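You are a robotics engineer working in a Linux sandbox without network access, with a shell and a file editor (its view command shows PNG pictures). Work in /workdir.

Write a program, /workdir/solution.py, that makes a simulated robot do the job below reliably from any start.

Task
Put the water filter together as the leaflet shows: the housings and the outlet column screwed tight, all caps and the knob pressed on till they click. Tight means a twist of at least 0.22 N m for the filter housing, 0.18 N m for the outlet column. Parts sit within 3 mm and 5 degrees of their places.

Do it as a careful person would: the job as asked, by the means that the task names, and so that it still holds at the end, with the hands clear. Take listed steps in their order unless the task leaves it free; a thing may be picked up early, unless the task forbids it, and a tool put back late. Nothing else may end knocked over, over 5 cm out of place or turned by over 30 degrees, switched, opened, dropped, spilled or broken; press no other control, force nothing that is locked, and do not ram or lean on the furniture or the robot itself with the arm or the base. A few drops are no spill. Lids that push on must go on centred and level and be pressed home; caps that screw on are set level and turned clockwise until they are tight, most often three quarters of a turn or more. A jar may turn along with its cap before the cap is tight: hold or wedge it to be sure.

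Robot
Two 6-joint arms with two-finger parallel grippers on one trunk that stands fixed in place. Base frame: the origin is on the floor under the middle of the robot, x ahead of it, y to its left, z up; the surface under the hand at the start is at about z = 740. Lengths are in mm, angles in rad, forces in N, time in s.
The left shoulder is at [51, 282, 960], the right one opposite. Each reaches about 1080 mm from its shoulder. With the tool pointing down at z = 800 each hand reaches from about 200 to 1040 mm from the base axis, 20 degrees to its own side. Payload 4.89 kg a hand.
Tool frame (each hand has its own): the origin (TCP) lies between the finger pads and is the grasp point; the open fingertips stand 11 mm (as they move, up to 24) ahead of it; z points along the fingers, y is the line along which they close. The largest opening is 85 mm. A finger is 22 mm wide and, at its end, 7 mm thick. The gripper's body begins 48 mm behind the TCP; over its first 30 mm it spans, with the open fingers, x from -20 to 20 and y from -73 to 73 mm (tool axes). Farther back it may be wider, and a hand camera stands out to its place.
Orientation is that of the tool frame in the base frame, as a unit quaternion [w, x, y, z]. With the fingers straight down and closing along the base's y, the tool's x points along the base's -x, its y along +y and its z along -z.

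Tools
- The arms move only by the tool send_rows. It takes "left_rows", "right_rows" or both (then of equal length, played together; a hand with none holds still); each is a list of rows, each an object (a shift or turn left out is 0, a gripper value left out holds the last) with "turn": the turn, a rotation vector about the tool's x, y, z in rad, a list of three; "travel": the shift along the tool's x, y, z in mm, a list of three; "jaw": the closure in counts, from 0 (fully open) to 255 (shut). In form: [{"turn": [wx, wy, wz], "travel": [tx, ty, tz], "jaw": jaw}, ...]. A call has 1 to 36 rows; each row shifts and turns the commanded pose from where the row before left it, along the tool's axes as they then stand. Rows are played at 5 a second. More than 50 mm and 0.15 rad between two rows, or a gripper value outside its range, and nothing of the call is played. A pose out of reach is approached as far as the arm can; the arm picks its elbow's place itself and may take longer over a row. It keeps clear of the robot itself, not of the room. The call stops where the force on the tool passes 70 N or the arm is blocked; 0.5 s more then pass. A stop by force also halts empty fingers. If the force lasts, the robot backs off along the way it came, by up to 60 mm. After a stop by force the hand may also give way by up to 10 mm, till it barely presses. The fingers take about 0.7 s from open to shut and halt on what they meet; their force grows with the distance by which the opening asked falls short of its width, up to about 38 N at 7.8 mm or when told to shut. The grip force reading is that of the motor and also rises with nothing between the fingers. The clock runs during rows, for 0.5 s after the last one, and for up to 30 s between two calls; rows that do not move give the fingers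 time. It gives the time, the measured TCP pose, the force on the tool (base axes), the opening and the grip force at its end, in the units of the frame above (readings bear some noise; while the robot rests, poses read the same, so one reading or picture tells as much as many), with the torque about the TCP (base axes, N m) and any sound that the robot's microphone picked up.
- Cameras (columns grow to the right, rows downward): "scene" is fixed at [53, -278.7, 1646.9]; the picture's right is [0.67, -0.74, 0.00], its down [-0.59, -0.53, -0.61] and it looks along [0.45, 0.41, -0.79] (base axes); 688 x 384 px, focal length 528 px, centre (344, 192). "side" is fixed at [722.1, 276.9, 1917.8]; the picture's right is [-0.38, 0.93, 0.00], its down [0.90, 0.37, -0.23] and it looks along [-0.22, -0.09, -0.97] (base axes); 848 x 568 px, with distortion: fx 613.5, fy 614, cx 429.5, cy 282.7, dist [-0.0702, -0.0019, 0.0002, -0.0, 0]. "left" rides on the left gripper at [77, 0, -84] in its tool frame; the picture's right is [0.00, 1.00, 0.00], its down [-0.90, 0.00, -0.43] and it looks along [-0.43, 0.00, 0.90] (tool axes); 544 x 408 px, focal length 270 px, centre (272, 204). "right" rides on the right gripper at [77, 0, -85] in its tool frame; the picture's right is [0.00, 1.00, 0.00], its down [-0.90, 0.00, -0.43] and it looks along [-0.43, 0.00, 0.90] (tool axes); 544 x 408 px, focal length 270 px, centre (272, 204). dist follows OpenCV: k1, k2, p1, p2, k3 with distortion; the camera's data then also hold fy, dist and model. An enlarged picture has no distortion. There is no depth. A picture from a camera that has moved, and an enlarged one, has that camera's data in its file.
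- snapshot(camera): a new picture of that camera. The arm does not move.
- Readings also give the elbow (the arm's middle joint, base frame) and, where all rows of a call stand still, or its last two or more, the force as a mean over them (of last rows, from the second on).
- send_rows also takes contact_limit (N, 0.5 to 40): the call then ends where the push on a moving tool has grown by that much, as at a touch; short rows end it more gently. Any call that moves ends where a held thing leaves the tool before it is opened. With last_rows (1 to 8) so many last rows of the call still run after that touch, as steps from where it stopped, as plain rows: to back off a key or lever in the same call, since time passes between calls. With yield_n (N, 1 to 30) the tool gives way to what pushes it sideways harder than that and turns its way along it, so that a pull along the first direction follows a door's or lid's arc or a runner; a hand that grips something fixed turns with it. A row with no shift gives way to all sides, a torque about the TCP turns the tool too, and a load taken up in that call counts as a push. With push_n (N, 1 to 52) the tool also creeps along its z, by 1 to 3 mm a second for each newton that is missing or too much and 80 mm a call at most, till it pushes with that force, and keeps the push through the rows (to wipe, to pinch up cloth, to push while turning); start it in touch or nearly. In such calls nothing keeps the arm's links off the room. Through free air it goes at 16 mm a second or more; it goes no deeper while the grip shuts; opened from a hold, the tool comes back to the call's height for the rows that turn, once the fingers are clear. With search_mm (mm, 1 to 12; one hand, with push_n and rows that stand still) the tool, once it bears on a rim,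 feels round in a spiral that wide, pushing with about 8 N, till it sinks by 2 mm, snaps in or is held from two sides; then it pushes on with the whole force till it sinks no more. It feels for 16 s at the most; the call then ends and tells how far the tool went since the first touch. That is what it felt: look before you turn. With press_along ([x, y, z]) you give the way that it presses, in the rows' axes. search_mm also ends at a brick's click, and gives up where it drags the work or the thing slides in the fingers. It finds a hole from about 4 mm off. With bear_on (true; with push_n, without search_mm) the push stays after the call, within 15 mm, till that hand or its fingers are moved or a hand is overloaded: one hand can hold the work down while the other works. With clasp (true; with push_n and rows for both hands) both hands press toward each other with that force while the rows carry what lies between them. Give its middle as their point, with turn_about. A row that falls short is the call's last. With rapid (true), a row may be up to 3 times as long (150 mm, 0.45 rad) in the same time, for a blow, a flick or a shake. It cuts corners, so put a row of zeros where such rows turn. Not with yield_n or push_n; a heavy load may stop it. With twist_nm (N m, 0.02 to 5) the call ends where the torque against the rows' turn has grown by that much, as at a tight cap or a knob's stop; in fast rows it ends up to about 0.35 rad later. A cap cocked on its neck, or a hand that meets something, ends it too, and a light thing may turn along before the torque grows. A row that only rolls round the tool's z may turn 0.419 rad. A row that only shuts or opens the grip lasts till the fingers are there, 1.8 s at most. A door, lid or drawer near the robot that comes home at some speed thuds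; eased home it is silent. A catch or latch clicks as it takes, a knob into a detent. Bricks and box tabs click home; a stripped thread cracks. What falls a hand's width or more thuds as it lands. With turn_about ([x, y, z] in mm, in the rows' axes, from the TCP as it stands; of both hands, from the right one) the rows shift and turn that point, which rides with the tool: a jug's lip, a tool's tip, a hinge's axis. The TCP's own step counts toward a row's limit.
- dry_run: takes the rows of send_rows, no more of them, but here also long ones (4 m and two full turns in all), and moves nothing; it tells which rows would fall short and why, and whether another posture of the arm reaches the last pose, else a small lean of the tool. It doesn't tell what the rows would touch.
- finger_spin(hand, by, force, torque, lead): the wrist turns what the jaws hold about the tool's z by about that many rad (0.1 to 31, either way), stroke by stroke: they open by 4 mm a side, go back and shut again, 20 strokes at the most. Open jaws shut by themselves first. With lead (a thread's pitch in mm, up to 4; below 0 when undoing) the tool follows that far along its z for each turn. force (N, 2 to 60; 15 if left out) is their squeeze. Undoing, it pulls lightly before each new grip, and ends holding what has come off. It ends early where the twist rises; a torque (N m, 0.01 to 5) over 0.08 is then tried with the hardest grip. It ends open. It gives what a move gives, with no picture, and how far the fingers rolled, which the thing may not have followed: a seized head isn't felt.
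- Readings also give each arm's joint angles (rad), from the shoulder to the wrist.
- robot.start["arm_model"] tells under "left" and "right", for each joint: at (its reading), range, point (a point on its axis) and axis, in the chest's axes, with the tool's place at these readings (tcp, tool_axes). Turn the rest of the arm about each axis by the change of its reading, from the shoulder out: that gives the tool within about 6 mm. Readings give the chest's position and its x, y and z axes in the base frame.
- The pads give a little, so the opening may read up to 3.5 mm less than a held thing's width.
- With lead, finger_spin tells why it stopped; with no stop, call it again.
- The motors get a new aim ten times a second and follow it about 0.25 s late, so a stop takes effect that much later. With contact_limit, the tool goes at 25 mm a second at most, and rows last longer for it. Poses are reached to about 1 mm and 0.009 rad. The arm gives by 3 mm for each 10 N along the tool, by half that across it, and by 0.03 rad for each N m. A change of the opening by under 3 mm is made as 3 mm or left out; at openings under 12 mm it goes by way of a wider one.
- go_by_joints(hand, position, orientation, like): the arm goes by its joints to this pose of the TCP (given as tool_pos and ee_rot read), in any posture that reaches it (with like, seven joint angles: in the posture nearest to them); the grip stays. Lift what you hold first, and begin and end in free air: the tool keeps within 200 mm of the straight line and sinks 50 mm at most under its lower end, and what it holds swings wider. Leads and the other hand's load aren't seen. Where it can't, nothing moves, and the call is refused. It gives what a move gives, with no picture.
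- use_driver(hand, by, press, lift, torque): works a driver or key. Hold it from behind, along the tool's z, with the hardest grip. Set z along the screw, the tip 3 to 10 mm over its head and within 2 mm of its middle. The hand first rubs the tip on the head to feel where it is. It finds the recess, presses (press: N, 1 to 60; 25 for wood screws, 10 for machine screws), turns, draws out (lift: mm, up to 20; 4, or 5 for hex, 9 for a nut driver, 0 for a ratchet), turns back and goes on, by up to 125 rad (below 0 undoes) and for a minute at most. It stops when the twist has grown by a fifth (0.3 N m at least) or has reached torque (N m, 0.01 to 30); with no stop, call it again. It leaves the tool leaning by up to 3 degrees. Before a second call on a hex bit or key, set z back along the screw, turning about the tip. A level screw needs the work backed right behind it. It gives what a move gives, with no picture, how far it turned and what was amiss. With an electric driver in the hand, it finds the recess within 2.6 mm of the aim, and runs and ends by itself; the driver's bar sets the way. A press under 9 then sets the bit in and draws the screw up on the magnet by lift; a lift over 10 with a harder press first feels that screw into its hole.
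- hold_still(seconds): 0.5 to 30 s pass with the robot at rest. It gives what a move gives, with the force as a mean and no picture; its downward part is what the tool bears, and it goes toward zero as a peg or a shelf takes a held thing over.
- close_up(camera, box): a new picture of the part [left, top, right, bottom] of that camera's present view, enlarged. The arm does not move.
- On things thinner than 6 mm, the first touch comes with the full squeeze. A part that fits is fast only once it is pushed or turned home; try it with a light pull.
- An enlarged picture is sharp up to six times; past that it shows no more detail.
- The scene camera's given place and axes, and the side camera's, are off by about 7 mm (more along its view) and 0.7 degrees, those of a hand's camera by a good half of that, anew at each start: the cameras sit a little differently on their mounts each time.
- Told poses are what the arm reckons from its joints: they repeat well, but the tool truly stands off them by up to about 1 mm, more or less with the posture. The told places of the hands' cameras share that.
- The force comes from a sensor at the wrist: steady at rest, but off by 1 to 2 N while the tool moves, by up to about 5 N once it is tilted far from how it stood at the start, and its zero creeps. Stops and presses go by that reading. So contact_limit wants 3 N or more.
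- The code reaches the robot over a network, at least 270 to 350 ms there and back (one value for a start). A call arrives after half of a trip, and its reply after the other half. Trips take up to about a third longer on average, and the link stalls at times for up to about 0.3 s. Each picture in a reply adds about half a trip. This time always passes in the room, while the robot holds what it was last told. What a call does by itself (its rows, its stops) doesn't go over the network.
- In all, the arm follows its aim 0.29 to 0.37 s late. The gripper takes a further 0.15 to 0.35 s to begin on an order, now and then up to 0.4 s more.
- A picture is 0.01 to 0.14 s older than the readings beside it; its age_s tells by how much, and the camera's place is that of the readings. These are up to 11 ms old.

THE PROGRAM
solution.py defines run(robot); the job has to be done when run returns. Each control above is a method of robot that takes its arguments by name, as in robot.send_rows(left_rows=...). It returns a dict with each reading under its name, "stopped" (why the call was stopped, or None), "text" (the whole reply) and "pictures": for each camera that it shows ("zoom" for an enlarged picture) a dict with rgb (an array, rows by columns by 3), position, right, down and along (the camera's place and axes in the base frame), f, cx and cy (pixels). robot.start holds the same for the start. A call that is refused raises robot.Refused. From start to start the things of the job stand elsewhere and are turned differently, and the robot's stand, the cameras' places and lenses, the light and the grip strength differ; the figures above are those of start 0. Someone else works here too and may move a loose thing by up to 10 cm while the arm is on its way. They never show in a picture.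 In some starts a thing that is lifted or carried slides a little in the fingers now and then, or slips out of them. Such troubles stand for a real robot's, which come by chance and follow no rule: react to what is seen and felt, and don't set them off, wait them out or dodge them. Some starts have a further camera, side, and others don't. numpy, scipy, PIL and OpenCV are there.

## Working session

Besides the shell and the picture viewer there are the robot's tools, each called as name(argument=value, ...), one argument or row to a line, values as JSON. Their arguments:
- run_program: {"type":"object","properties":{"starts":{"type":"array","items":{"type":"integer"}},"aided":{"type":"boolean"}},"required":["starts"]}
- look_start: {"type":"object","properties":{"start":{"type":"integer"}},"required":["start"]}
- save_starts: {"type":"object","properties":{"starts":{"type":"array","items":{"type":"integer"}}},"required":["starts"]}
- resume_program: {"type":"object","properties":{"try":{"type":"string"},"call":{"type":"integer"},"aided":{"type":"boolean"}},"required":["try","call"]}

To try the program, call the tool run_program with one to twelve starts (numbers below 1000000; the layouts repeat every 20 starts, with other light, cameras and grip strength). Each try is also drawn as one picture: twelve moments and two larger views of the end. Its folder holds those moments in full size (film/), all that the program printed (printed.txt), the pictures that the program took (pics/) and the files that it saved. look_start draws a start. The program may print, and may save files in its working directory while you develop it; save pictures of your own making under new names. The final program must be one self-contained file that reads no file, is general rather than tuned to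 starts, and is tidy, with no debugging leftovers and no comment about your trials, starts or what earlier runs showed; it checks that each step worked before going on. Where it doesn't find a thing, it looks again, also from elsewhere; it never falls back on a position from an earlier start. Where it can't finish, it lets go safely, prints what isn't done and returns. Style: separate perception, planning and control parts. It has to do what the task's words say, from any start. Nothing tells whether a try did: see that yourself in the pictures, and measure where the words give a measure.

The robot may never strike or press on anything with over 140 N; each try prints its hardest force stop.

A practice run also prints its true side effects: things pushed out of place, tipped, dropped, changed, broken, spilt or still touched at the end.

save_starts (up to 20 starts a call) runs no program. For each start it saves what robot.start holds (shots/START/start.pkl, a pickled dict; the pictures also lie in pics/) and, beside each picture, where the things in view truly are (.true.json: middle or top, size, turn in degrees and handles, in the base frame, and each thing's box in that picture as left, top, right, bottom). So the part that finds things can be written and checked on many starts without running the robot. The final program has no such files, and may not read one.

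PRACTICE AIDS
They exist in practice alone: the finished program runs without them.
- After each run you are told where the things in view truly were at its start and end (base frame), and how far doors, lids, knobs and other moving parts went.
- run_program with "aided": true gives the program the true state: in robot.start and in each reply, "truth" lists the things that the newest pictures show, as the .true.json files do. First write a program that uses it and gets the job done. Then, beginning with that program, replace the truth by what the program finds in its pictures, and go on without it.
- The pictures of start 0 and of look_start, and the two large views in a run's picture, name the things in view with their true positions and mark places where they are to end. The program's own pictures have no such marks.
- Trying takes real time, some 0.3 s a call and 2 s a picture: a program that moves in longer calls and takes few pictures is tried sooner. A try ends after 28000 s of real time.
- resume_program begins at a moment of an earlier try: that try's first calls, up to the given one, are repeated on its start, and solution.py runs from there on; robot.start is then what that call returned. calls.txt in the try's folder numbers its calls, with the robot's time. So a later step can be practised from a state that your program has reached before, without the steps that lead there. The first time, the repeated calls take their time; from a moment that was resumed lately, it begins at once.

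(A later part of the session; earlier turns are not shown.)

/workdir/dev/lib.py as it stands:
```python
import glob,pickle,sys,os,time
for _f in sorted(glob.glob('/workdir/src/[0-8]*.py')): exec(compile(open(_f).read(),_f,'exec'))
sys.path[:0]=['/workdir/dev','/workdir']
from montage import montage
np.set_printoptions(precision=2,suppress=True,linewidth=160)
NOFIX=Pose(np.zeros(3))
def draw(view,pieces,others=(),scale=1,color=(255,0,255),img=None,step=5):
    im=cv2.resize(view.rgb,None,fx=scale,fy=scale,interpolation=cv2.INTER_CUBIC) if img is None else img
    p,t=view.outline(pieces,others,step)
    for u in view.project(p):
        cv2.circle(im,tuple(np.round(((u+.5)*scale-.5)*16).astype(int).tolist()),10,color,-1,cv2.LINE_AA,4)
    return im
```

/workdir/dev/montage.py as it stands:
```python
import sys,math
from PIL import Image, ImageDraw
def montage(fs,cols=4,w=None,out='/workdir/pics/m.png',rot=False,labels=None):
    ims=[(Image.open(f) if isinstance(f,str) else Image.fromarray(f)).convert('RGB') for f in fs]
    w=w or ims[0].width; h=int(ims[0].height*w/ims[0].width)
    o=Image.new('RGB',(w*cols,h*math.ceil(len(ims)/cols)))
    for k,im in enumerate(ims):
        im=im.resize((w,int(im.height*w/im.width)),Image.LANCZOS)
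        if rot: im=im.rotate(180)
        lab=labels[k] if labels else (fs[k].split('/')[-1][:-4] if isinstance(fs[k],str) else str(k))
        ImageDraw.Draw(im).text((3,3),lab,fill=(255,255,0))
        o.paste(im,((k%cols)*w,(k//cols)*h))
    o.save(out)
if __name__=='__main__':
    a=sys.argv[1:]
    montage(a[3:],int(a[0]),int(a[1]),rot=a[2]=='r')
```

```bash
cd /workdir && ls runs/044_start121/pics | sed -n 100,150p; cat dev/log.py; cat dev/load.py
```

```text
169_zoom.png
177_zoom.json
177_zoom.png
178_zoom.json
178_zoom.png
191_zoom.json
191_zoom.png
194_zoom.json
194_zoom.png
200_zoom.json
200_zoom.png
201_zoom.json
201_zoom.png
214_zoom.json
214_zoom.png
216_zoom.json
216_zoom.png
223_zoom.json
223_zoom.png
224_zoom.json
224_zoom.png
233_zoom.json
233_zoom.png
235_zoom.json
235_zoom.png
241_zoom.json
241_zoom.png
242_zoom.json
242_zoom.png
251_zoom.json
251_zoom.png
253_zoom.json
253_zoom.png
260_zoom.json
260_zoom.png
261_zoom.json
261_zoom.png
274_zoom.json
274_zoom.png
276_zoom.json
276_zoom.png
283_zoom.json
283_zoom.png
284_zoom.json
284_zoom.png
293_zoom.json
293_zoom.png
296_zoom.json
296_zoom.png
303_left.json
303_left.png


# ---------------- development logging (not part of the final program) ----------------
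import pickle, time, traceback
np.set_printoptions(precision=2, suppress=True, linewidth=200)
_LOG = open("log.txt", "w"); _N = [0]; _JOB = [None]; _CLOCK = [0.0]; _CALLS = [0]; _T0 = time.time()
def _log(*a):
    print("c%d t%.0f" % (_CALLS[0], _CLOCK[0]), *a, file=_LOG); _LOG.flush()
def _shot(name, view, pieces, others=()):
    im = view.rgb.copy()
    for u in view.project(view.outline(pieces, others, 8)[0]):
        cv2.circle(im, tuple(np.round(u * 16).astype(int).tolist()), 14, (255, 0, 255), -1, cv2.LINE_AA, 4)
    _N[0] += 1; cv2.imwrite("v%03d_%s.jpg" % (_N[0], name.replace(" ", "_")), im[..., ::-1]); return "v%03d" % _N[0]
def plain(x):
        if isinstance(x, View): return ("View", dict(rgb=x.rgb, position=x.told.p, right=x.told.R[:, 0], down=x.told.R[:, 1], along=x.told.R[:, 2], f=x.f, cx=x.centre[0] + .5, cy=x.centre[1] + .5), x.hand, plain(x.told.inverse() @ x.pose), plain(x.hand_pieces))
        if isinstance(x, Kind): return ("Kind", x.name)
        if isinstance(x, (Pose, Round, Block, Part)): return (type(x).__name__, {k: plain(v) for k, v in x.__dict__.items()})
        if isinstance(x, list): return [plain(y) for y in x]
        if isinstance(x, dict): return ("dict", [(plain(k), plain(v)) for k, v in x.items()])
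        return x
def unplain(x):
    if isinstance(x, list): return [unplain(y) for y in x]
    if isinstance(x, tuple) and x and isinstance(x[0], str):
        if x[0] == "Kind": return next(k for k in KINDS if k.name == x[1])
        if x[0] == "dict": return {unplain(k): unplain(v) for k, v in x[1]}
        if x[0] in ("Pose", "Round", "Block", "Part"): return globals()[x[0]](**{k: unplain(v) for k, v in x[1].items()})
    return x
def _keep(name, *data):
    pickle.dump([plain(d) for d in data], open(name + ".pkl", "wb"))
_ALL = open("all.txt", "w"); _STATE = None
class _Robot:
    def __init__(s, r): s.r = r; s.start = r.start; s.Refused = r.Refused
    def __getattr__(s, name):
        def call(**kw):
            _CALLS[0] += 1; rep = getattr(s.r, name)(**kw); _CLOCK[0] = rep.get("clock", _CLOCK[0])
            ex = {k: str(v)[:160] for k, v in rep.items() if not k.startswith(("left_", "right_", "chest", "stopped in")) and "joints allow" not in k and k not in ("text", "pictures", "clock", "truth", "arm_model", "stops so far") and v is not None}
            if "changed by as much" in ex.get("stopped", ""): ex["stopped"] = "touch"
            h = kw.get("hand") or kw.get("camera") or ("left" if "left_rows" in kw else "right")
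            if name not in ("snapshot", "close_up"):
                print("c%d t%.1f real %.0f" % (_CALLS[0], _CLOCK[0], time.time() - _T0), name, h, len(kw.get(h + "_rows", [])), {k: v for k, v in kw.items() if "rows" not in k and k != "press_along"}, "aim", _JOB[0].arms[h].aim.p, "at", rep.get(h + "_tool_pos"), "F", rep.get(h + "_ft_force"), "T", rep.get(h + "_wrist_torque"), "open", rep.get(h + "_opening"), rep.get(h + "_grasp_force"), ex, file=_ALL); _ALL.flush()
            if name not in ("snapshot", "close_up") and (ex or "push_n" in kw):
                _log("     ", name, {k: v for k, v in kw.items() if "rows" not in k and k != "press_along"}, ex, rep.get(h + "_tool_pos"), "F", rep.get(h + "_ft_force"), "open", rep.get(h + "_opening"))
            return rep
        return call
def _wrap(owner, name, after):
    get = (lambda: owner[name]) if isinstance(owner, dict) else (lambda: getattr(owner, name))
    f = get()
    def g(*a, **k):
        r = f(*a, **k); after(r, *a, **k); return r
    owner.__setitem__(name, g) if isinstance(owner, dict) else setattr(owner, name, g)
_ang = lambda T: "%.0f/%.0f" % (math.degrees(wrap(yaw_of(T.R[:, 1]) - math.pi / 2)), math.degrees(math.asin(T.R[2, 0])))
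def _a_part(r, part, views, reach, others, freely=False):
    if reach == 10.0:
        n = _shot("part_" + part.kind.name, views[0], placed(part.kind.model, r.pose), others); _keep(n, part, views, reach, list(others))
        _log("   sight", n, r.pose.p, "d", r.pose.p - part.pose.p, "dyaw %.1f" % math.degrees(turn_of(r.pose.R @ part.pose.R.T)[2]), "sup %.2f scale %.3f" % (r.support, r.scale))
def _a_held(r, view, tool, kind, hold):
    n = _shot("held_" + kind.name, view, placed(kind.model, tool @ r.pose)); _keep(n, view, tool, kind, hold)
    _log("   held ", n, "d", r.pose.p - hold.p, "turn", np.degrees(turn_of(r.pose.R @ hold.R.T)), "sup %.2f scale %.3f" % (r.support, r.scale))
def _a_guide(r, view, base, stack, guide, others):
    n = _shot("guide", view, placed(stack, r[0].pose), others); _keep(n, view, base, stack, guide, others)
    _log("   guide", n, "d", r[0].pose.p - base.p, "alone", r[1].p - r[0].pose.p, "sup %.2f scale %.3f" % (r[0].support, r[0].scale))
def _a_seated(r, view, kind, seat, others):
    n = _shot("seated_" + kind.name, view, placed(kind.model, r.pose), others); _keep(n, view, kind, seat, list(others))
    _log("   seated", n, "d", r.pose.p - seat.p, "turn", np.degrees(turn_of(r.pose.R @ seat.R.T)), "sup %.2f scale %.3f" % (r.support, r.scale))
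_wrap(globals(), "fit_seated", _a_seated); _wrap(globals(), "shows_socket", lambda r, view, part: r and _log("   SOCKET"))
_wrap(globals(), "fit_part", _a_part); _wrap(globals(), "fit_held", _a_held); _wrap(globals(), "fit_guide", _a_guide)
_wrap(globals(), "calibrate", lambda r, st, b: _log("calibrated", [len(v) for v in st], r[0].p, np.degrees(turn_of(r[0].R)), r[1].p, "%.2f" % math.degrees(yaw_of(r[1].R[:, 0]))))
_wrap(Planner, "next_move", lambda T, s, step, *a: _log("NO MOVE") if T is None else _log("NUDGE", T.part.kind.name, T.hand, T.start.p.round(), _ang(T.start), T.way, T.overlap) if isinstance(T, Nudge) else _log(T.part.kind.name, step.x, T.hand, "STAGE" if T.staged else "", T.pick.p.round(), _ang(T.pick), T.opening, "->", T.place.p.round(), _ang(T.place), "cost %.1f" % T.cost, "real %.0f" % (time.time() - _T0)))
_wrap(Job, "insert", lambda r, s, arm, step, place: _log("   insert", r, "foot %.1f" % s.foot(arm), "rest", step.rest))
_wrap(Job, "press", lambda r, s, arm, step, force, side=0, draw=0: _log("   press %.1f" % r, force, "draw %.1f" % draw, arm.heard))
_wrap(Job, "take", lambda r, s, arm, T: _log("   take", r, s.arms[T.hand].opening))
_wrap(Job, "centre", lambda r, s, arm, step, pose: _log("   centre"))
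_wrap(Job, "find_base", lambda r, s: _log("   find_base", s.scene.base.p, "%.2f" % math.degrees(yaw_of(s.scene.base.R[:, 0]))))
_wrap(Job, "overview", lambda r, s, shift: _keep("overview" + "2" * bool(shift), r))
_wrap(Job, "take_over", lambda r, s, step: r and _log("   take_over"))
_wrap(Survey, "base", lambda r, s, *a: _log("   base", r and (r.pose.p, r.support)))
_brief = lambda p: "%s/%d:%.2f" % (p.middle.round().astype(int).tolist(), math.degrees(p.pose.lean), p.score)
_wrap(Survey, "find", lambda r, s, kind, expected, known, lying: isinstance(s, Search) or _log("   find", kind.name, *map(_brief, r[:kind.count + 1])))
_wrap(Search, "guesses", lambda r, s, expected: (_log("   guesses", s.kind.name, *map(_brief, r[:4])), _keep("search%d" % _CALLS[0], s.views, s.kind, s.known, _JOB[0].scene.lookalikes(s.kind), s.floors, expected.astype(np.float16))))
def _a_best(r, s, guess):
    n = [_shot("insp_" + s.kind.name, v, r.pieces, s.known) for v in s.views][0]; _keep("insp%d" % _CALLS[0], s.views, s.kind, s.known, _JOB[0].scene.lookalikes(s.kind), s.floors, guess.mark, [guess.pose])
    _log("   inspect", n, len(s.views), _brief(r), "rest", _brief(at_rest(r)))
_wrap(Search, "made_out", _a_best)
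def _a_socket(r, view, part): _keep("socket%d_%d" % (_CALLS[0], r), view, part)
_wrap(globals(), "shows_socket", _a_socket)
def _a_survey(r, s):
    sc = s.scene; _keep("scene", sc.table, sc.leaflets, sc.base, sc.relief.heights, sc.loose, {h: (a.correction.p, a.correction.R) for h, a in s.arms.items()}, s.tone)
_wrap(Job, "survey", _a_survey)
_wrap(Job, "__init__", lambda r, s, robot: _JOB.__setitem__(0, s))
_do, _survey = Job.do, Job.survey
def _do_logged(s, step):
    sc, index = s.scene, [(q.kind, q.x) for q in leaflet_steps()].index((step.kind, step.x))
    if _STATE and index < len(sc.fitted): return
    _keep("state%02d" % index, dict(call=_CALLS[0], table=sc.table, leaflets=sc.leaflets, base=sc.base, heights=sc.relief.heights.astype(np.uint8), rail=sc.rail, loose=sc.loose, fitted=sc.fitted,
        corr={h: a.correction for h, a in s.arms.items()}, tone=s.tone, busy=s.busy, last=s.last_seen))
    _log("==== STEP", index, step.kind.name, "real %.0f" % (time.time() - _T0), "cpu %.0f" % time.process_time(), "rss %d" % (__import__("resource").getrusage(0).ru_maxrss // 1024))
    _do(s, step)
def _survey_or_state(s):
    if not _STATE: return _survey(s)
    import base64, zlib
    d = unplain(pickle.loads(zlib.decompress(base64.b64decode(_STATE)))[0]); _CALLS[0] = d["call"]
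    s.scene = Scene(d["table"], d["leaflets"], d["base"], d["heights"].astype(np.float32)); s.scene.rail, s.scene.loose, s.scene.fitted = d["rail"], d["loose"], d["fitted"]
    s.planner, s.tone, s.busy, s.last_seen = Planner(s.scene, s.kinematics), d["tone"], d["busy"], d["last"]
    for h, a in s.arms.items(): a.correction = d["corr"][h]
Job.do, Job.survey = _do_logged, _survey_or_state
_print = print; _SETBACKS = [18]
def print(*a, **k):
    if "file" not in k:
        _log("PRINT", *a); _SETBACKS[0] -= 1
        if "Stopped" in a[0]: _log(traceback.format_exc())
        if _SETBACKS[0] == -1 and "Trying" in a[0]: raise NoWay("DEV: too many setbacks")
    _print(*a, **k)
_run = run
def run(robot):
    try: _run(_Robot(robot))
    except Exception: _log(traceback.format_exc()); raise
    _print("calls", _CALLS[0], "clock", _CLOCK[0], "real %.0f" % (time.time() - _T0))
exec(open('/workdir/dev/lib.py').read())
def unplain(x):
    if isinstance(x, list): return [unplain(y) for y in x]
    if isinstance(x, tuple) and x and isinstance(x[0], str):
        if x[0] == "Kind": return next(k for k in KINDS if k.name == x[1])
        if x[0] == "dict": return {unplain(k): unplain(v) for k, v in x[1]}
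        if x[0] == "View": return View(x[1], x[2], unplain(x[3]), unplain(x[4]))
        if x[0] in ("Pose", "Round", "Block", "Part"): return globals()[x[0]](**{k: unplain(v) for k, v in x[1].items()})
    return x
def load(run, name): return unplain(pickle.load(open(f"/workdir/runs/{run}/{name}.pkl", "rb")))
def kinematics_of(st):
    s=pickle.load(open(f'/workdir/shots/{st%20}/start.pkl','rb')); chest=Pose(np.array(s['chest position'],float),np.array(s['chest axes'],float).T)
    return {h:Kinematics(s['arm_model'][h],chest) for h in HANDS}
def state_of(run,i):
    d=load(run,'state%02d'%i)[0]; sc=Scene(d["table"], d["leaflets"], d["base"], d["heights"].astype(np.float32)); sc.rail,sc.loose,sc.fitted=d["rail"],d["loose"],d["fitted"]
    return sc,Planner(sc,kinematics_of(int(run.split('start')[1]))),d
```

```bash
cd /workdir && ls runs/044_start121/pics/*.png | sed -n 74,100p | xargs -n1 basename | tr '\n' ' '; python3 dev/montage.py 4 480 n $(ls runs/044_start121/pics/*.png | sed -n 74,89p)
```

```text
296_zoom.png 303_left.png 305_left.png 307_left.png 310_zoom.png 312_zoom.png 314_zoom.png 316_zoom.png 325_left.png 327_left.png 329_left.png 331_zoom.png 333_zoom.png 336_zoom.png 338_zoom.png 346_left.png 348_left.png 350_left.png 353_zoom.png 355_zoom.png 357_zoom.png 359_zoom.png 368_left.png 370_left.png 372_left.png 374_zoom.png 376_zoom.png 
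```

View /workdir/pics/m.png

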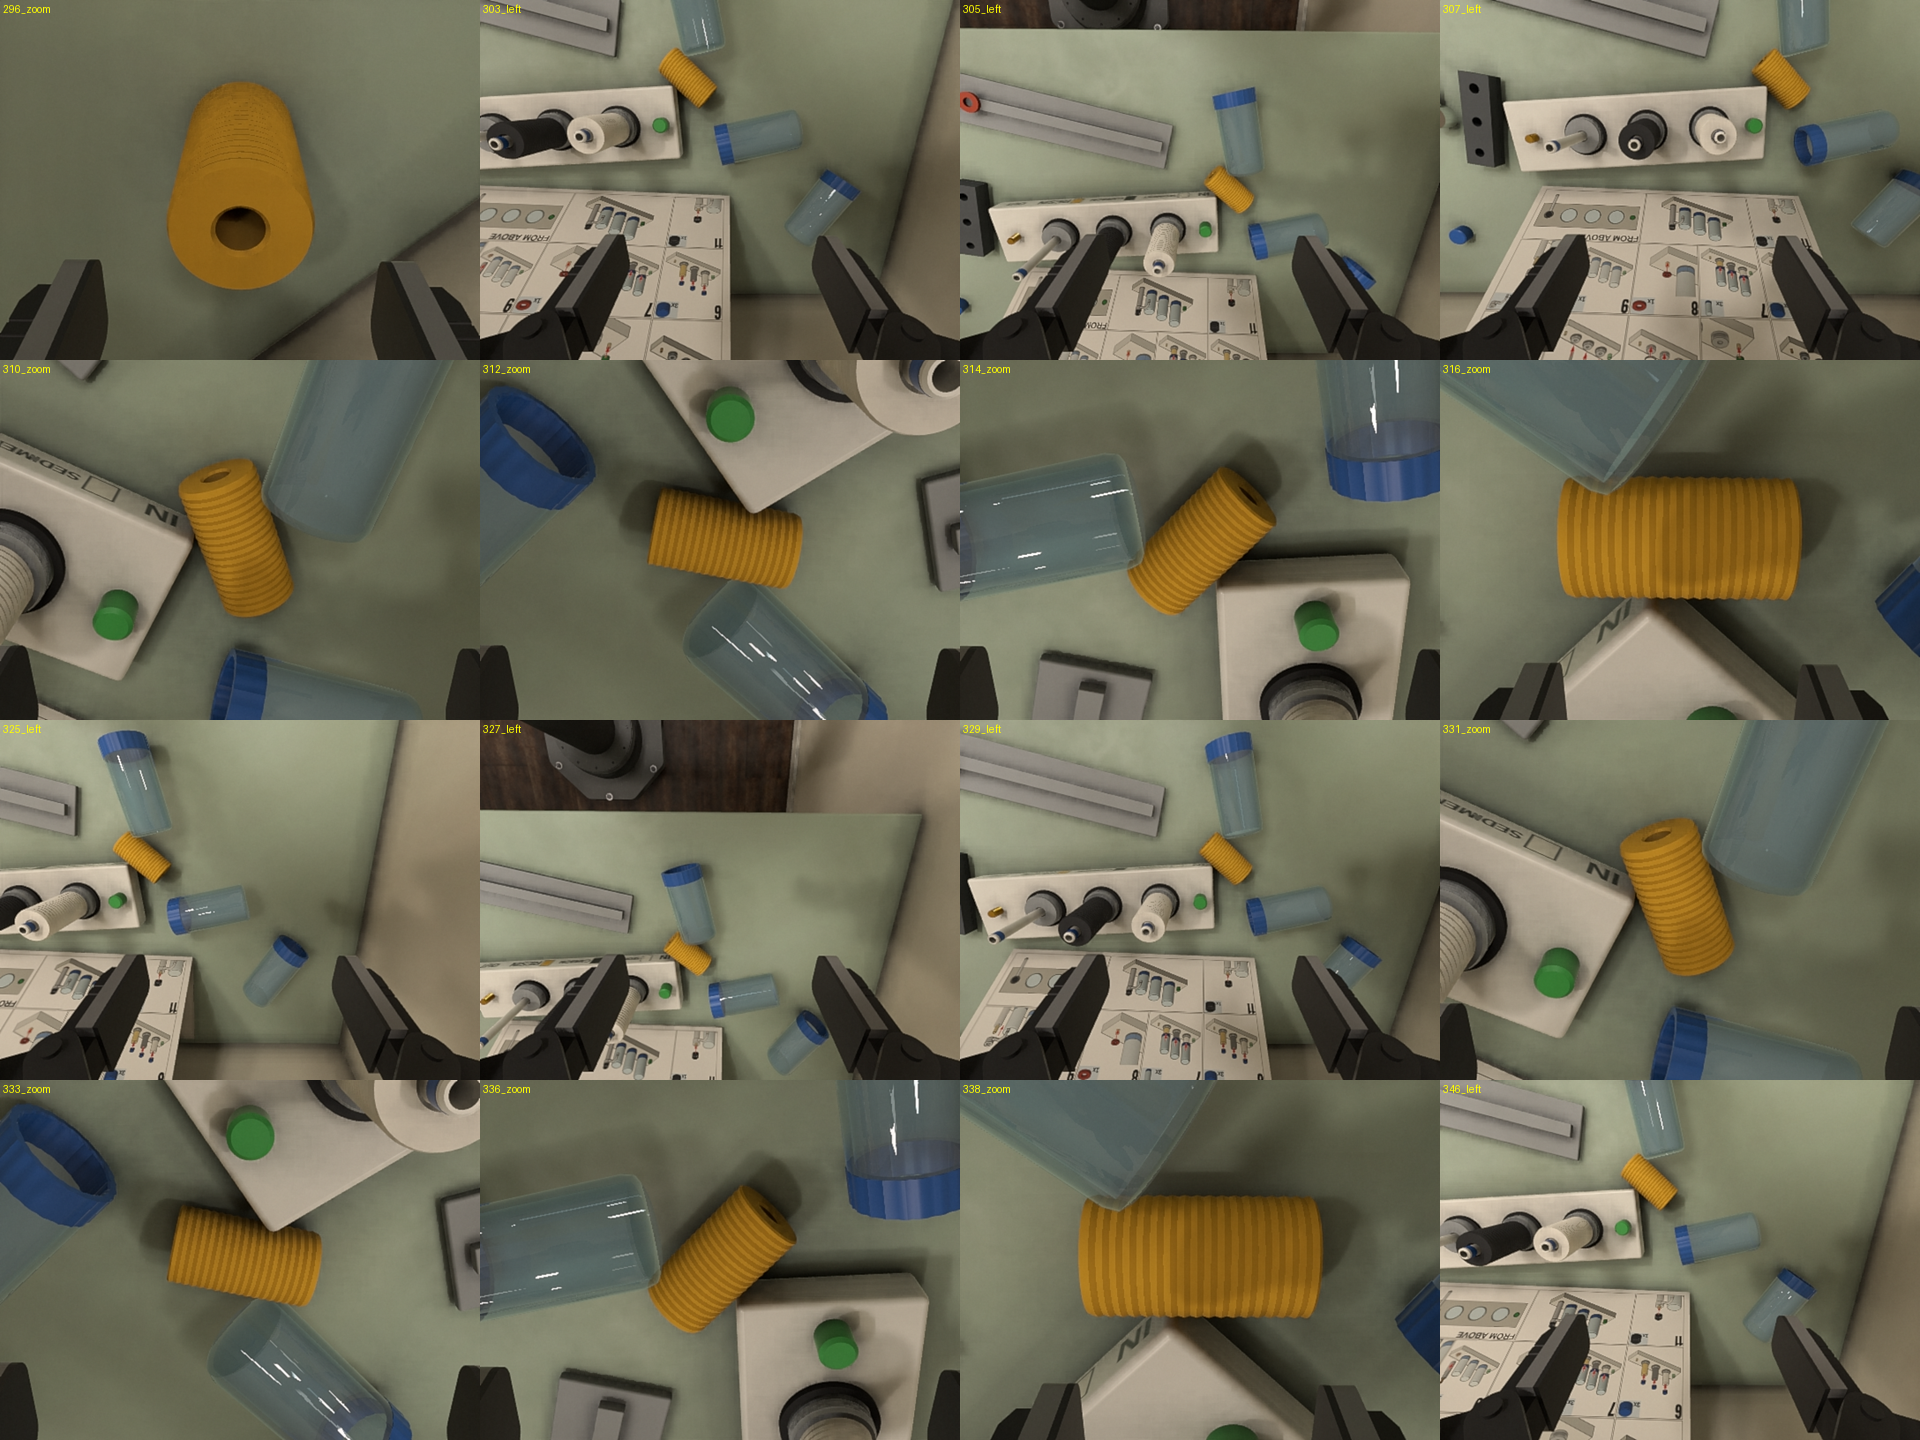

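```bash
cd /workdir && cat src/22_colour.py src/25_stray.py src/28_scene.py src/26_measure.py
```

```text
# --------------------------------------------------------------------------------------
# Perception: colours, and telling a part by its looks
# --------------------------------------------------------------------------------------

def ramp(value, zero, one):
    return np.clip((value - zero) / (one - zero), 0, 1)


def tones(rgb):
    """Greenness, warmth and lightness of each pixel, on a log scale."""
    log = np.log(cv2.GaussianBlur(rgb.astype(np.float32), (0, 0), 0.8) + 8)
    return log[..., 1] - (log[..., 0] + log[..., 2]) / 2, log[..., 0] - log[..., 2], log.mean(2)


def table_tone(views):
    """Greenness and warmth of the table top as one camera shows it."""
    green, warm, light = (np.concatenate([t[::3, ::3].ravel() for t in group])
                          for group in zip(*(tones(view.rgb) for view in views)))
    chosen = (light > np.percentile(light, 45)) & (green > np.percentile(green, 70))
    return np.median(green[chosen]), np.median(warm[chosen])


def colour_masks(view, tone):
    """For each named colour how well each pixel matches it, judged against the table's tone."""
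    green, warm, light = tones(view.rgb)
    green, warm = green - tone[0], warm - tone[1]
    table = ramp(np.hypot(green / 0.03, warm / 0.12), 1.9, 0.9)
    bare = light[table > 0.9]
    light = light - (np.median(bare) if bare.size > 5000 else np.percentile(light, 70))
    grey = ramp(green, -0.025, -0.055) * ramp(green, -0.2, -0.14) * ramp(np.abs(warm), 0.3, 0.2)
    shaded = ramp(np.hypot((green - 0.035) / 0.03, (warm - 0.12) / 0.12), 1.9, 0.9) * ramp(light, -0.3, -0.5)
    table = np.maximum(table * ramp(light, -1.2, -0.9), shaded * ramp(light, -1.4, -1.1))
    masks = {
        "table": table,
        "blue": ramp(warm, -0.4, -0.65),
        "bluish": ramp(warm, -0.15, -0.3) * ramp(green, -0.03, -0.07),
        "clear": ramp(warm, -0.08, -0.18) * ramp(green, -0.1, -0.07) * ramp(warm, -0.65, -0.4),
        "green": ramp(green, 0.12, 0.25) * ramp(np.abs(warm), 0.6, 0.4),
        "yellow": ramp(warm, 0.4, 0.8) * ramp(green, -0.02, 0.1),
        "red": ramp(warm, 0.3, 0.6) * ramp(green, -0.15, -0.25),
        "black": grey * ramp(light, -0.45, -1.05),
        "white": grey * ramp(light, -0.65, -0.3) * ramp(warm, -0.09, -0.04),
        "chrome": ramp(np.hypot(green / 0.03, warm / 0.07), 0.8, 1.7) * ramp(light, -1.4, -1.1)
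        * ramp(np.abs(warm - 0.1), 0.3, 0.2) * ramp(green, 0.02, 0.0),
    }
    masks["mirror"] = np.maximum(masks["chrome"], ramp(np.hypot(green / 0.08, warm / 0.25), 1.5, 1.0))
    return {name: mask.astype(np.float16) for name, mask in masks.items()}


def silhouette(view, pieces):
    """1 for the pixels that the pieces cover."""
    total = np.zeros(view.rgb.shape[:2], np.uint8)

    def filled(points):
        mask = np.zeros_like(total)
        points = points[view.pose.to_local(points)[:, 2] > 8]
        if len(points):
            cv2.fillConvexPoly(mask, cv2.convexHull((8 * view.project(points)).round().astype(np.int32)), 1, shift=3)
        return mask

    for piece in pieces:
        mask = filled(piece.at.to_world(piece.corners))
        if isinstance(piece, Round) and piece.bore:
            foot, top = (filled(piece.at.to_world(circle(piece.bore, h, 24))) for h in piece.span)
            mask &= 1 - (foot & top)
        total |= mask
    return total


def widened(mask, pixels):
    return cv2.distanceTransform(1 - mask, cv2.DIST_L2, 3) <= pixels


def unhidden(view, pieces):
    return ~widened(silhouette(view, pieces), 3 * view.f / LENS_F)


def jointly(scores):
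    return np.prod(np.maximum(scores, 0), axis=0) ** (1 / len(scores))


def likeness(part, views, masks, clear):
    """How well the part's colours fill its outline, and end there, in the views' clear pixels."""
    patches = part.kind.showing(part.pose.lean)
    sums = np.zeros((len(patches), 4))
    for view, colours, usable in zip(views, masks, clear):
        pixel = view.pixel_size(part.middle)
        whole = silhouette(view, part.pieces)
        beyond = usable & ~widened(whole, 1.0 + 1.5 / pixel)
        for row, patch in zip(sums, patches):
            piece = Round(((patch.radius, patch.low), (patch.radius, patch.high)), patch.bore, at=part.pose)
            area = whole if len(sums) == 1 else silhouette(view, [piece])
            inside, around = (area > 0) & usable, widened(area, 7.0 / pixel) & beyond
            colour = np.float32(colours[patch.colour])
            row += np.array([colour[inside].sum(), inside.sum(), colour[around].sum(), around.sum()]) * pixel ** 2
    stands_out = np.array([patch.stands_out for patch in patches])
    return float(jointly(sums[:, 0] / (sums[:, 1] + 10) - stands_out * sums[:, 2] / (sums[:, 3] + 10)))


# --------------------------------------------------------------------------------------
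# Perception: a part that has fallen or been moved
# --------------------------------------------------------------------------------------

POSE_COUNT = 6144


def cylinder_outlines(view, feet, axes, radius, length):
    """For many poses of a cylinder, points round its outline in the view and the outward directions there."""
    sight = unit(feet + axes * length / 2 - view.pose.p)
    side = unit(np.cross(axes, sight) + 1e-9)
    ahead, rim = np.cross(sight, side), np.cross(axes, side)
    rim *= np.sign(dot(rim, ahead))[:, None]
    stretches = np.linspace(0, length, 2 + int(length / 14))
    arcs = np.linspace(0, math.pi, 3 + int(radius / 5))[1:-1]
    angles = np.r_[0 * stretches, 0 * stretches + math.pi, arcs, -arcs][:, None]
    heights = np.r_[stretches, stretches, 0 * arcs + length, 0 * arcs][:, None]
    across = np.cos(angles) * side[:, None]
    points = feet[:, None] + heights * axes[:, None] + radius * (across + np.sin(angles) * rim[:, None])
    return points, across + np.sin(angles) * ahead[:, None]


def resemblance(kind, feet, rotations, view, masks, blur):
    """How well a view's colours and edges, blurred by so many mm, bear out each of many poses of a part."""
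    axes, pixel, colours, edges = rotations[:, :, 2], view.pixel_size(feet.mean(0)), [], []
    for patch in kind.patches:
        mask = cv2.GaussianBlur(masks[patch.colour], (0, 0), blur / pixel)
        core = feet[:, None] + patch.core @ rotations.transpose(0, 2, 1)
        points, outward = cylinder_outlines(view, feet + axes * patch.low, axes, patch.radius, patch.high - patch.low)
        uv = view.project(points)
        normals = unit(view.project(points + outward) - uv)
        inside, around = (sample(mask, where, cv2.BORDER_CONSTANT).mean(1)
                          for where in (view.project(core), uv + normals * (2 + blur) / pixel))
        colours.append(inside - 0.5 * patch.stands_out * around)
        strength = view.edge_strength(uv, normals, max(FINE_BLUR, round(0.7 * blur / pixel, 1)))
        edges.append(strength / (strength + 8))
    return jointly(colours) * (0.15 + np.concatenate(edges, 1).mean(1))


class Search(Survey):
    """Views in which a part of one kind is looked for, however it has come to rest."""

    def __init__(self, views, tone, kind, scene):
        super().__init__(views, tone)
        self.kind, self.known, self.floors = kind, scene.things(), scene.floors()
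        self.ignore(scene.lookalikes(kind))

    def spots(self, expected):
        """The points at which the views agree on a blob of the mark's colour and size."""
        patch = self.kind.patches[0]
        size = math.hypot(patch.radius, (patch.high - patch.low) / 2)
        heights = np.arange(4.0, BOSS_TOP + patch.high + 80 * bool(self.kind.socket), 7.0)
        planes = (self.layers(patch.colour, height) for height in heights)
        scores = np.stack([contrast(np.float32(values.sum(0) / (seen.sum(0) + 1)), annulus(0, size),
                                    annulus(size + 4, size + 14)) for values, seen in planes], -1)
        cells = peaks(scores.max(-1) * expected, size + 20, 0.02, 8)
        return [GRID[cell] + UP * heights[scores[cell].argmax()] for cell in cells]

    def rough_poses(self, spot, views):
        """Distinct poses with the mark near the spot: many are varied at random, and the worse half dropped in turn."""
        kind, random = self.kind, np.random.default_rng(0)
        masks = [{patch.colour: np.float32(self.masks[i][patch.colour] * self.clear[i]) for patch in kind.patches}
                 for i in map(self.views.index, views)]
        spine = np.concatenate([piece.at.to_world(np.outer(piece.span, UP)) for piece in kind.model])
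        rotations = Rotation.from_quat(random.normal(size=(POSE_COUNT // 4, 4))).as_matrix()
        marks = np.tile(spot, (len(rotations), 1))
        for blur in (4.0, 4.0, 3.0, 2.0, 1.5, 1.0, 1.0):
            count = POSE_COUNT // len(marks)
            stride = blur * random.uniform(size=(POSE_COUNT, 1)) * (np.arange(POSE_COUNT) % count > 0)[:, None]
            marks = np.repeat(marks, count, 0) + 2.0 * stride * random.normal(size=(POSE_COUNT, 3))
            rotations = turn(0.04 * stride * random.normal(size=(POSE_COUNT, 3))) @ np.repeat(rotations, count, 0)
            feet = marks - rotations @ kind.mark
            sunk = -distance_to(self.floors, feet[:, None] + spine @ rotations.transpose(0, 2, 1), 1.0).min(1)
            scores = sum(resemblance(kind, feet, rotations, *seen, blur) for seen in zip(views, masks))
            scores = scores * ramp(sunk, 6, 0)
            best = np.arange(0, POSE_COUNT, count) + scores.reshape(-1, count).argmax(1)
            best = best[np.argsort(-scores[best])[:len(best) // 2]]
            marks, rotations = marks[best], rotations[best]
        poses, told_by = [], [0, 2] if kind is SPOUT else [2]
        for mark, rotation in zip(marks, rotations):
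            if all((np.abs((rotation * pose.R).sum(0))[told_by] < 0.97).any() for pose in poses):
                poses.append(Pose(mark - rotation @ kind.mark, rotation))
        return poses[:3] + [Pose(marks[0] - kind.mark)] * bool(kind.socket)

    def judged(self, pose, views):
        """The part that the views show near a pose; one that nothing known bears counts for less."""
        fit = fit_part(Part(self.kind, pose), views, 2.5, self.known, freely=True)
        part = Part(self.kind, fit.pose)
        borne = distance_to(self.floors + self.known, skin(part.pieces), 20.0).min() < 12
        looks = likeness(part, self.views, self.masks, self.clear)
        return replace(part, score=math.sqrt(looks) * fit.support * (1.0 if borne else 0.5))

    def best_at(self, spot, poses=()):
        """The likeliest part with its mark near the spot, or at one of the given poses."""
        views = self.nearest_views(spot, 4)
        parts = [self.judged(pose, views) for pose in (self.rough_poses(spot, views) + list(poses) if views else ())]
        return max(parts, key=lambda part: part.score, default=Part(self.kind, Pose(spot - self.kind.mark), 0.0))

    def made_out(self, guess):
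        """The part that close views show near a guess. A cap looks much alike from all sides, so each is tried."""
        best = self.best_at(guess.mark, [guess.pose, upright(guess.middle)])
        if self.kind.socket:
            levels = (0.0, best.middle[2] - TABLE_Z - self.kind.radius)
            poses = [resting(self.kind, best.middle, math.pi / 2, yaw, level) for yaw in YAWS for level in levels]
            best = max([self.judged(pose, self.views) for pose in poses] + [best], key=lambda part: part.score)
        return max(best, self.judged(best.pose, self.views), key=lambda part: part.score)

    def guesses(self, expected):
        """The parts that the views may show, the likeliest first."""
        parts = [self.best_at(spot) for spot in self.spots(expected)]
        parts += [self.judged(part.pose, self.nearest_views(part.middle, 4) or self.views)
                  for lying in {False, self.kind is HOUSING}
                  for part in self.find(self.kind, expected, self.known, lying)[:2]]
        return apart([replace(part, score=part.score * value_at(expected, part.middle)) for part in parts])


def at_rest(part):
    """The part with an end up that may be its top, and lying or standing level where it nearly does."""
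    kind, pose = part.kind, part.pose
    if len(kind.patches) == 1 and kind is not SPOUT and pose.axis[2] < 0:
        pose = part.upended.pose
    nearest = math.pi / 2 * round(2 * pose.lean / math.pi)
    if abs(pose.lean - nearest) > min(0.14, 3.0 / max(kind.height, 2 * kind.radius)) or kind is SPOUT and nearest:
        return replace(part, pose=pose)
    level = part.middle[2] - Part(kind, resting(kind, part.middle, nearest)).middle[2]
    level = next((floor for floor in (0.0, kind.rest, DECK, BOSS_TOP) if abs(level - floor) < 3.0), level)
    bearing = yaw_of(pose.R[:, 0] if kind is SPOUT else pose.axis)
    return replace(part, pose=resting(kind, part.middle, nearest, bearing, level))


class Scene:
    """What is known of the workplace. The poses of the fitted parts are in the base's frame."""
    ROBOT_STAND = [block((-200, 165), (-510, 510), (0, 799))] + [
        rod((60, side * 420, 799), (60, side * 420, 1030), 76.0) for side in (-1, 1)]

    def __init__(self, table, leaflets, base, heights):
        self.table, self.base = table, base
        depth, length, _ = table.half
        walls = [block((depth, depth + 200), (-2000, 2000), (0, 1500)),
                 block((-2000, 2000), (length, length + 200), (0, 1500))]
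        self.leaflets, self.left_wall = leaflets, table.at.p[1] + length
        self.walls = placed(walls, table.at)
        self.relief, self.rail = Relief(heights), []
        self.loose, self.fitted = [], []

    def add_kit(self, parts, heights):
        """Takes in the parts found; what covers the table round those in holders is the low holder."""
        self.loose = list(parts)
        for part in parts:
            if part.kind.holder:
                reach, height = part.kind.holder
                near = np.linalg.norm((GRID - part.pose.p)[..., :2], axis=2) < reach
                heights = np.where(near, np.minimum(heights, height), heights)
        self.relief = Relief(heights)
        rings = np.array([part.pose.p for part in parts if part.kind.is_ring])
        if len(rings) > 2:
            middle = rings.mean(0)
            frame = upright(middle, 0.0, yaw_of(np.linalg.svd(rings - middle)[2][0]))
            along = frame.to_local(rings)[:, 0]
            self.rail = placed([block((along.min() - 35, along.max() + 35), (-7, 7), (0, SEAL.rest))], frame)

    def loose_of(self, kind):
        return [part for part in self.loose if part.kind is kind]

    def loose_for(self, step):
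        """The loose parts that may serve for this step: one that lies on its guide must be the one."""
        parts, guide = self.loose_of(step.kind), seat_pose(self.base, step, step.seat).p
        reach = step.kind.radius + step.guide.radius
        return [part for part in parts if flat_distance(part.middle, guide) < reach] or parts

    def lacks(self, kind):
        """Whether a part of this kind is neither fitted nor known to lie anywhere."""
        return sum(part.kind is kind for part in self.loose + self.fitted) < kind.count

    def dropped_on(self, step):
        """The loose ring that has fallen over this step's guide, or None."""
        seat = seat_pose(self.base, step, step.seat)
        return next((part for part in self.loose_of(step.kind) if part.kind.is_ring
                     and flat_distance(part.middle, seat.p) < 0.8 * part.kind.model[0].bore), None)

    def is_on_table(self, point):
        return (np.abs(self.table.at.to_local(point))[:2] < self.table.half[:2]).all()

    def assembly(self, x=None):
        """The pieces on the base in its own frame; with x, those at that place only."""
        pieces = BASE_MODEL + [piece for part in self.fitted for piece in part.pieces]
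        return [piece for piece in pieces if x is None or flat_distance(piece.at.p, (x, 0)) < 1]

    def obstacles(self, without=None):
        """The solids that the hand keeps clear of on all sides."""
        parts = [part for part in self.loose if part is not without]
        parts += [replace(part, pose=self.base @ part.pose) for part in self.fitted]
        pieces = [piece for part in parts for piece in part.pieces]
        return self.walls + self.leaflets + placed(STUDS, self.base) + pieces

    def things(self, without=None):
        return self.obstacles(without) + placed(BOSSES, self.base)

    def floors(self):
        return [self.table] + self.rail + placed([SLAB], self.base)

    def ground(self):
        """The solids that fingertips may come close to from above."""
        return self.floors() + [self.relief] + placed(BOSSES, self.base)

    def lookalikes(self, kind):
        """The known things that show in the colours of such a part; the leaflets' print begins over their foot."""
        hues = {patch.hue for patch in kind.patches}
        parts = self.loose + [replace(part, pose=self.base @ part.pose) for part in self.fitted]
        parts = [part for part in parts if kind is SPOUT or any(patch.hue in hues for patch in part.kind.patches)]
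        fixed = BASE_MODEL if kind is SPOUT else STUDS if "yellow" in hues else []
        prints = [replace(sheet, at=sheet.at @ Pose(UP * 15)) for sheet in self.leaflets]
        return prints + placed(fixed, self.base) + [piece for part in parts for piece in part.pieces]

    @contextlib.contextmanager
    def supposing(self, gone, instead):
        """For a while, the scene without some of its loose parts and with others instead."""
        loose, self.loose = self.loose, [part for part in self.loose if part not in gone] + instead
        try:
            yield
        finally:
            self.loose = loose


# --------------------------------------------------------------------------------------
# Perception: close measurements
# --------------------------------------------------------------------------------------

def calibrate(stations, base):
    """A hand camera's true pose on its mount, relative to the told one, from views of the bosses.

    stations are lists of views taken with the TCP at one place; base is roughly known.
    """
    sightings = []
    for station, views in enumerate(stations):
        for view, boss in itertools.product(views, BOSSES):
            if view.contains(view.project(base.to_world(boss.at.p + UP * BOSS_TOP)), 20):
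                fit = fit_solid([view], [boss], [base], (10, 10, 5, 0, 0, 0), 12, size_sigma=0)
                points, tangents = view.outline(placed([boss], fit.pose))
                if fit.support > 0.45:
                    matches = view.match_edges(points, tangents, 1.5)
                    sightings.append((view, station, fit.pose.to_local(points), matches))

    def unpack(x):
        return Pose(x[:3], turn(x[3:6])), Pose(base.p + [x[6], x[7], 0], turn(UP * x[8]) @ base.R), x[9:].reshape(-1, 3)

    def residuals(x):
        correction, pose, offsets = unpack(x)
        terms = [x[:3] / 5, x[3:6] / 0.008, x[6:9] / (20, 20, 0.1), x[9:] / 0.25]
        for view, station, points, (edges, normals, weight) in sightings:
            error = dot(view.project(pose.to_world(points) + offsets[station], view.told @ correction) - edges, normals)
            terms.append(error / np.sqrt(1 + np.abs(error)) * np.sqrt(weight * 30 / len(error)) / 0.4)
        return np.concatenate(terms)

    return unpack(least_squares(residuals, np.zeros(9 + 3 * len(stations))).x)[:2]


def likelier(expected, other, lead):
    """The expected fit, unless the other has more support by that lead."""
    return other if other.support > expected.support + lead else expected


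def fit_held(view, tool, kind, hold):
    """Where a held part lies in the tool's frame; it is taken to have stayed unless it has clearly slid."""
    model = placed(kind.model, hold)
    if kind.squash:
        model = [replace(piece, squash=1 - kind.squash / kind.width) for piece in model]
    droop = 0.08 if kind.aside else 0.006
    twist = 0.1 if kind is SPOUT else 0.04 if kind.aside else 0.0
    size_sigma = 0.03 if kind.squash else 0.005
    stayed = fit_solid([view], model, [tool], (0.4, 0.4, 0.5, droop, 0.015, twist), 3.0, (), tool.R, size_sigma)
    guesses = [tool @ Pose(np.zeros(3), turn((0.0, tilt, 0.0))) for tilt in (0.0, -0.1, 0.1, -0.22, 0.22, -0.36, 0.36)]
    slid = fit_solid([view], model, guesses, (2.5, 0.6, 5.0, droop, 0.1, twist), 10.0, (), tool.R, size_sigma)
    fit = likelier(stayed, slid, 0.0 if np.linalg.norm(stayed.pose.p - tool.p) > 2.0 else 0.06)
    return replace(fit, pose=tool.inverse() @ fit.pose @ hold)


def fit_seated(view, kind, seat, others):
    """Where a part lies that has been let go on its guide; a ring may hang cocked."""
    twist, lean = 0.15 * (kind is SPOUT), 0.1 if kind.is_ring else 0.01
    home = fit_solid([view], kind.model, [seat], (0.5, 0.5, 0.7, 0.01, 0.01, twist), 2.0, others)
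    guesses = [seat.shifted(UP * rise) for rise in (4.0, 8.0, 12.0, 16.0)]
    if kind.is_ring:
        hangs = [(13.0, 0.15, 0.0), (9.0, 0.3, 0.03), (12.0, 0.42, 0.07)]
        hangs += [(13.5, 0.46, 0.2), (13.5, 0.46, 0.38), (12.0, 0.46, 0.56)]
        guesses += [Pose(seat.p + UP * rise + aside * kind.radius * low, turn(tilt * np.cross(UP, low)))
                    for rise, tilt, aside in hangs for low in map(heading, np.arange(12) * math.pi / 6)]
    return likelier(home, fit_solid([view], kind.model, guesses, (1.5, 1.5, 4, lean, lean, twist), 3.0, others), 0.06)


def shows_socket(view, part):
    """Whether a cap that is taken for upright has its hole on top."""
    radius, top = part.kind.socket, part.kind.height
    rim = Round(((radius, top - 0.1), (radius, top)), rims=((radius, top),), sides=False)
    return fit_solid([view], [rim], [part.pose], (0.5, 0.5, 0.3, 0, 0, 0), 1.0, size_sigma=0.02).support > 0.3


def fit_guide(view, base, stack, guide, others):
    """The base's pose as the stack at one place shows it, and as the guide on top alone does."""
    whole = fit_solid([view], stack, [base], (6, 6, 0.4, 0, 0, 0), 12.0, others)
    if any(guide is piece for piece in BASE_MODEL):
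        return whole, whole.pose
    wider = placed([piece for piece in stack if piece.radius > guide.radius + 1], whole.pose)
    alone = fit_solid([view], [guide], [whole.pose], (1, 1, 0.3, 0, 0, 0), 1.2, others + wider)
    return whole, alone.pose if alone.support > LEAST_SUPPORT else whole.pose
```

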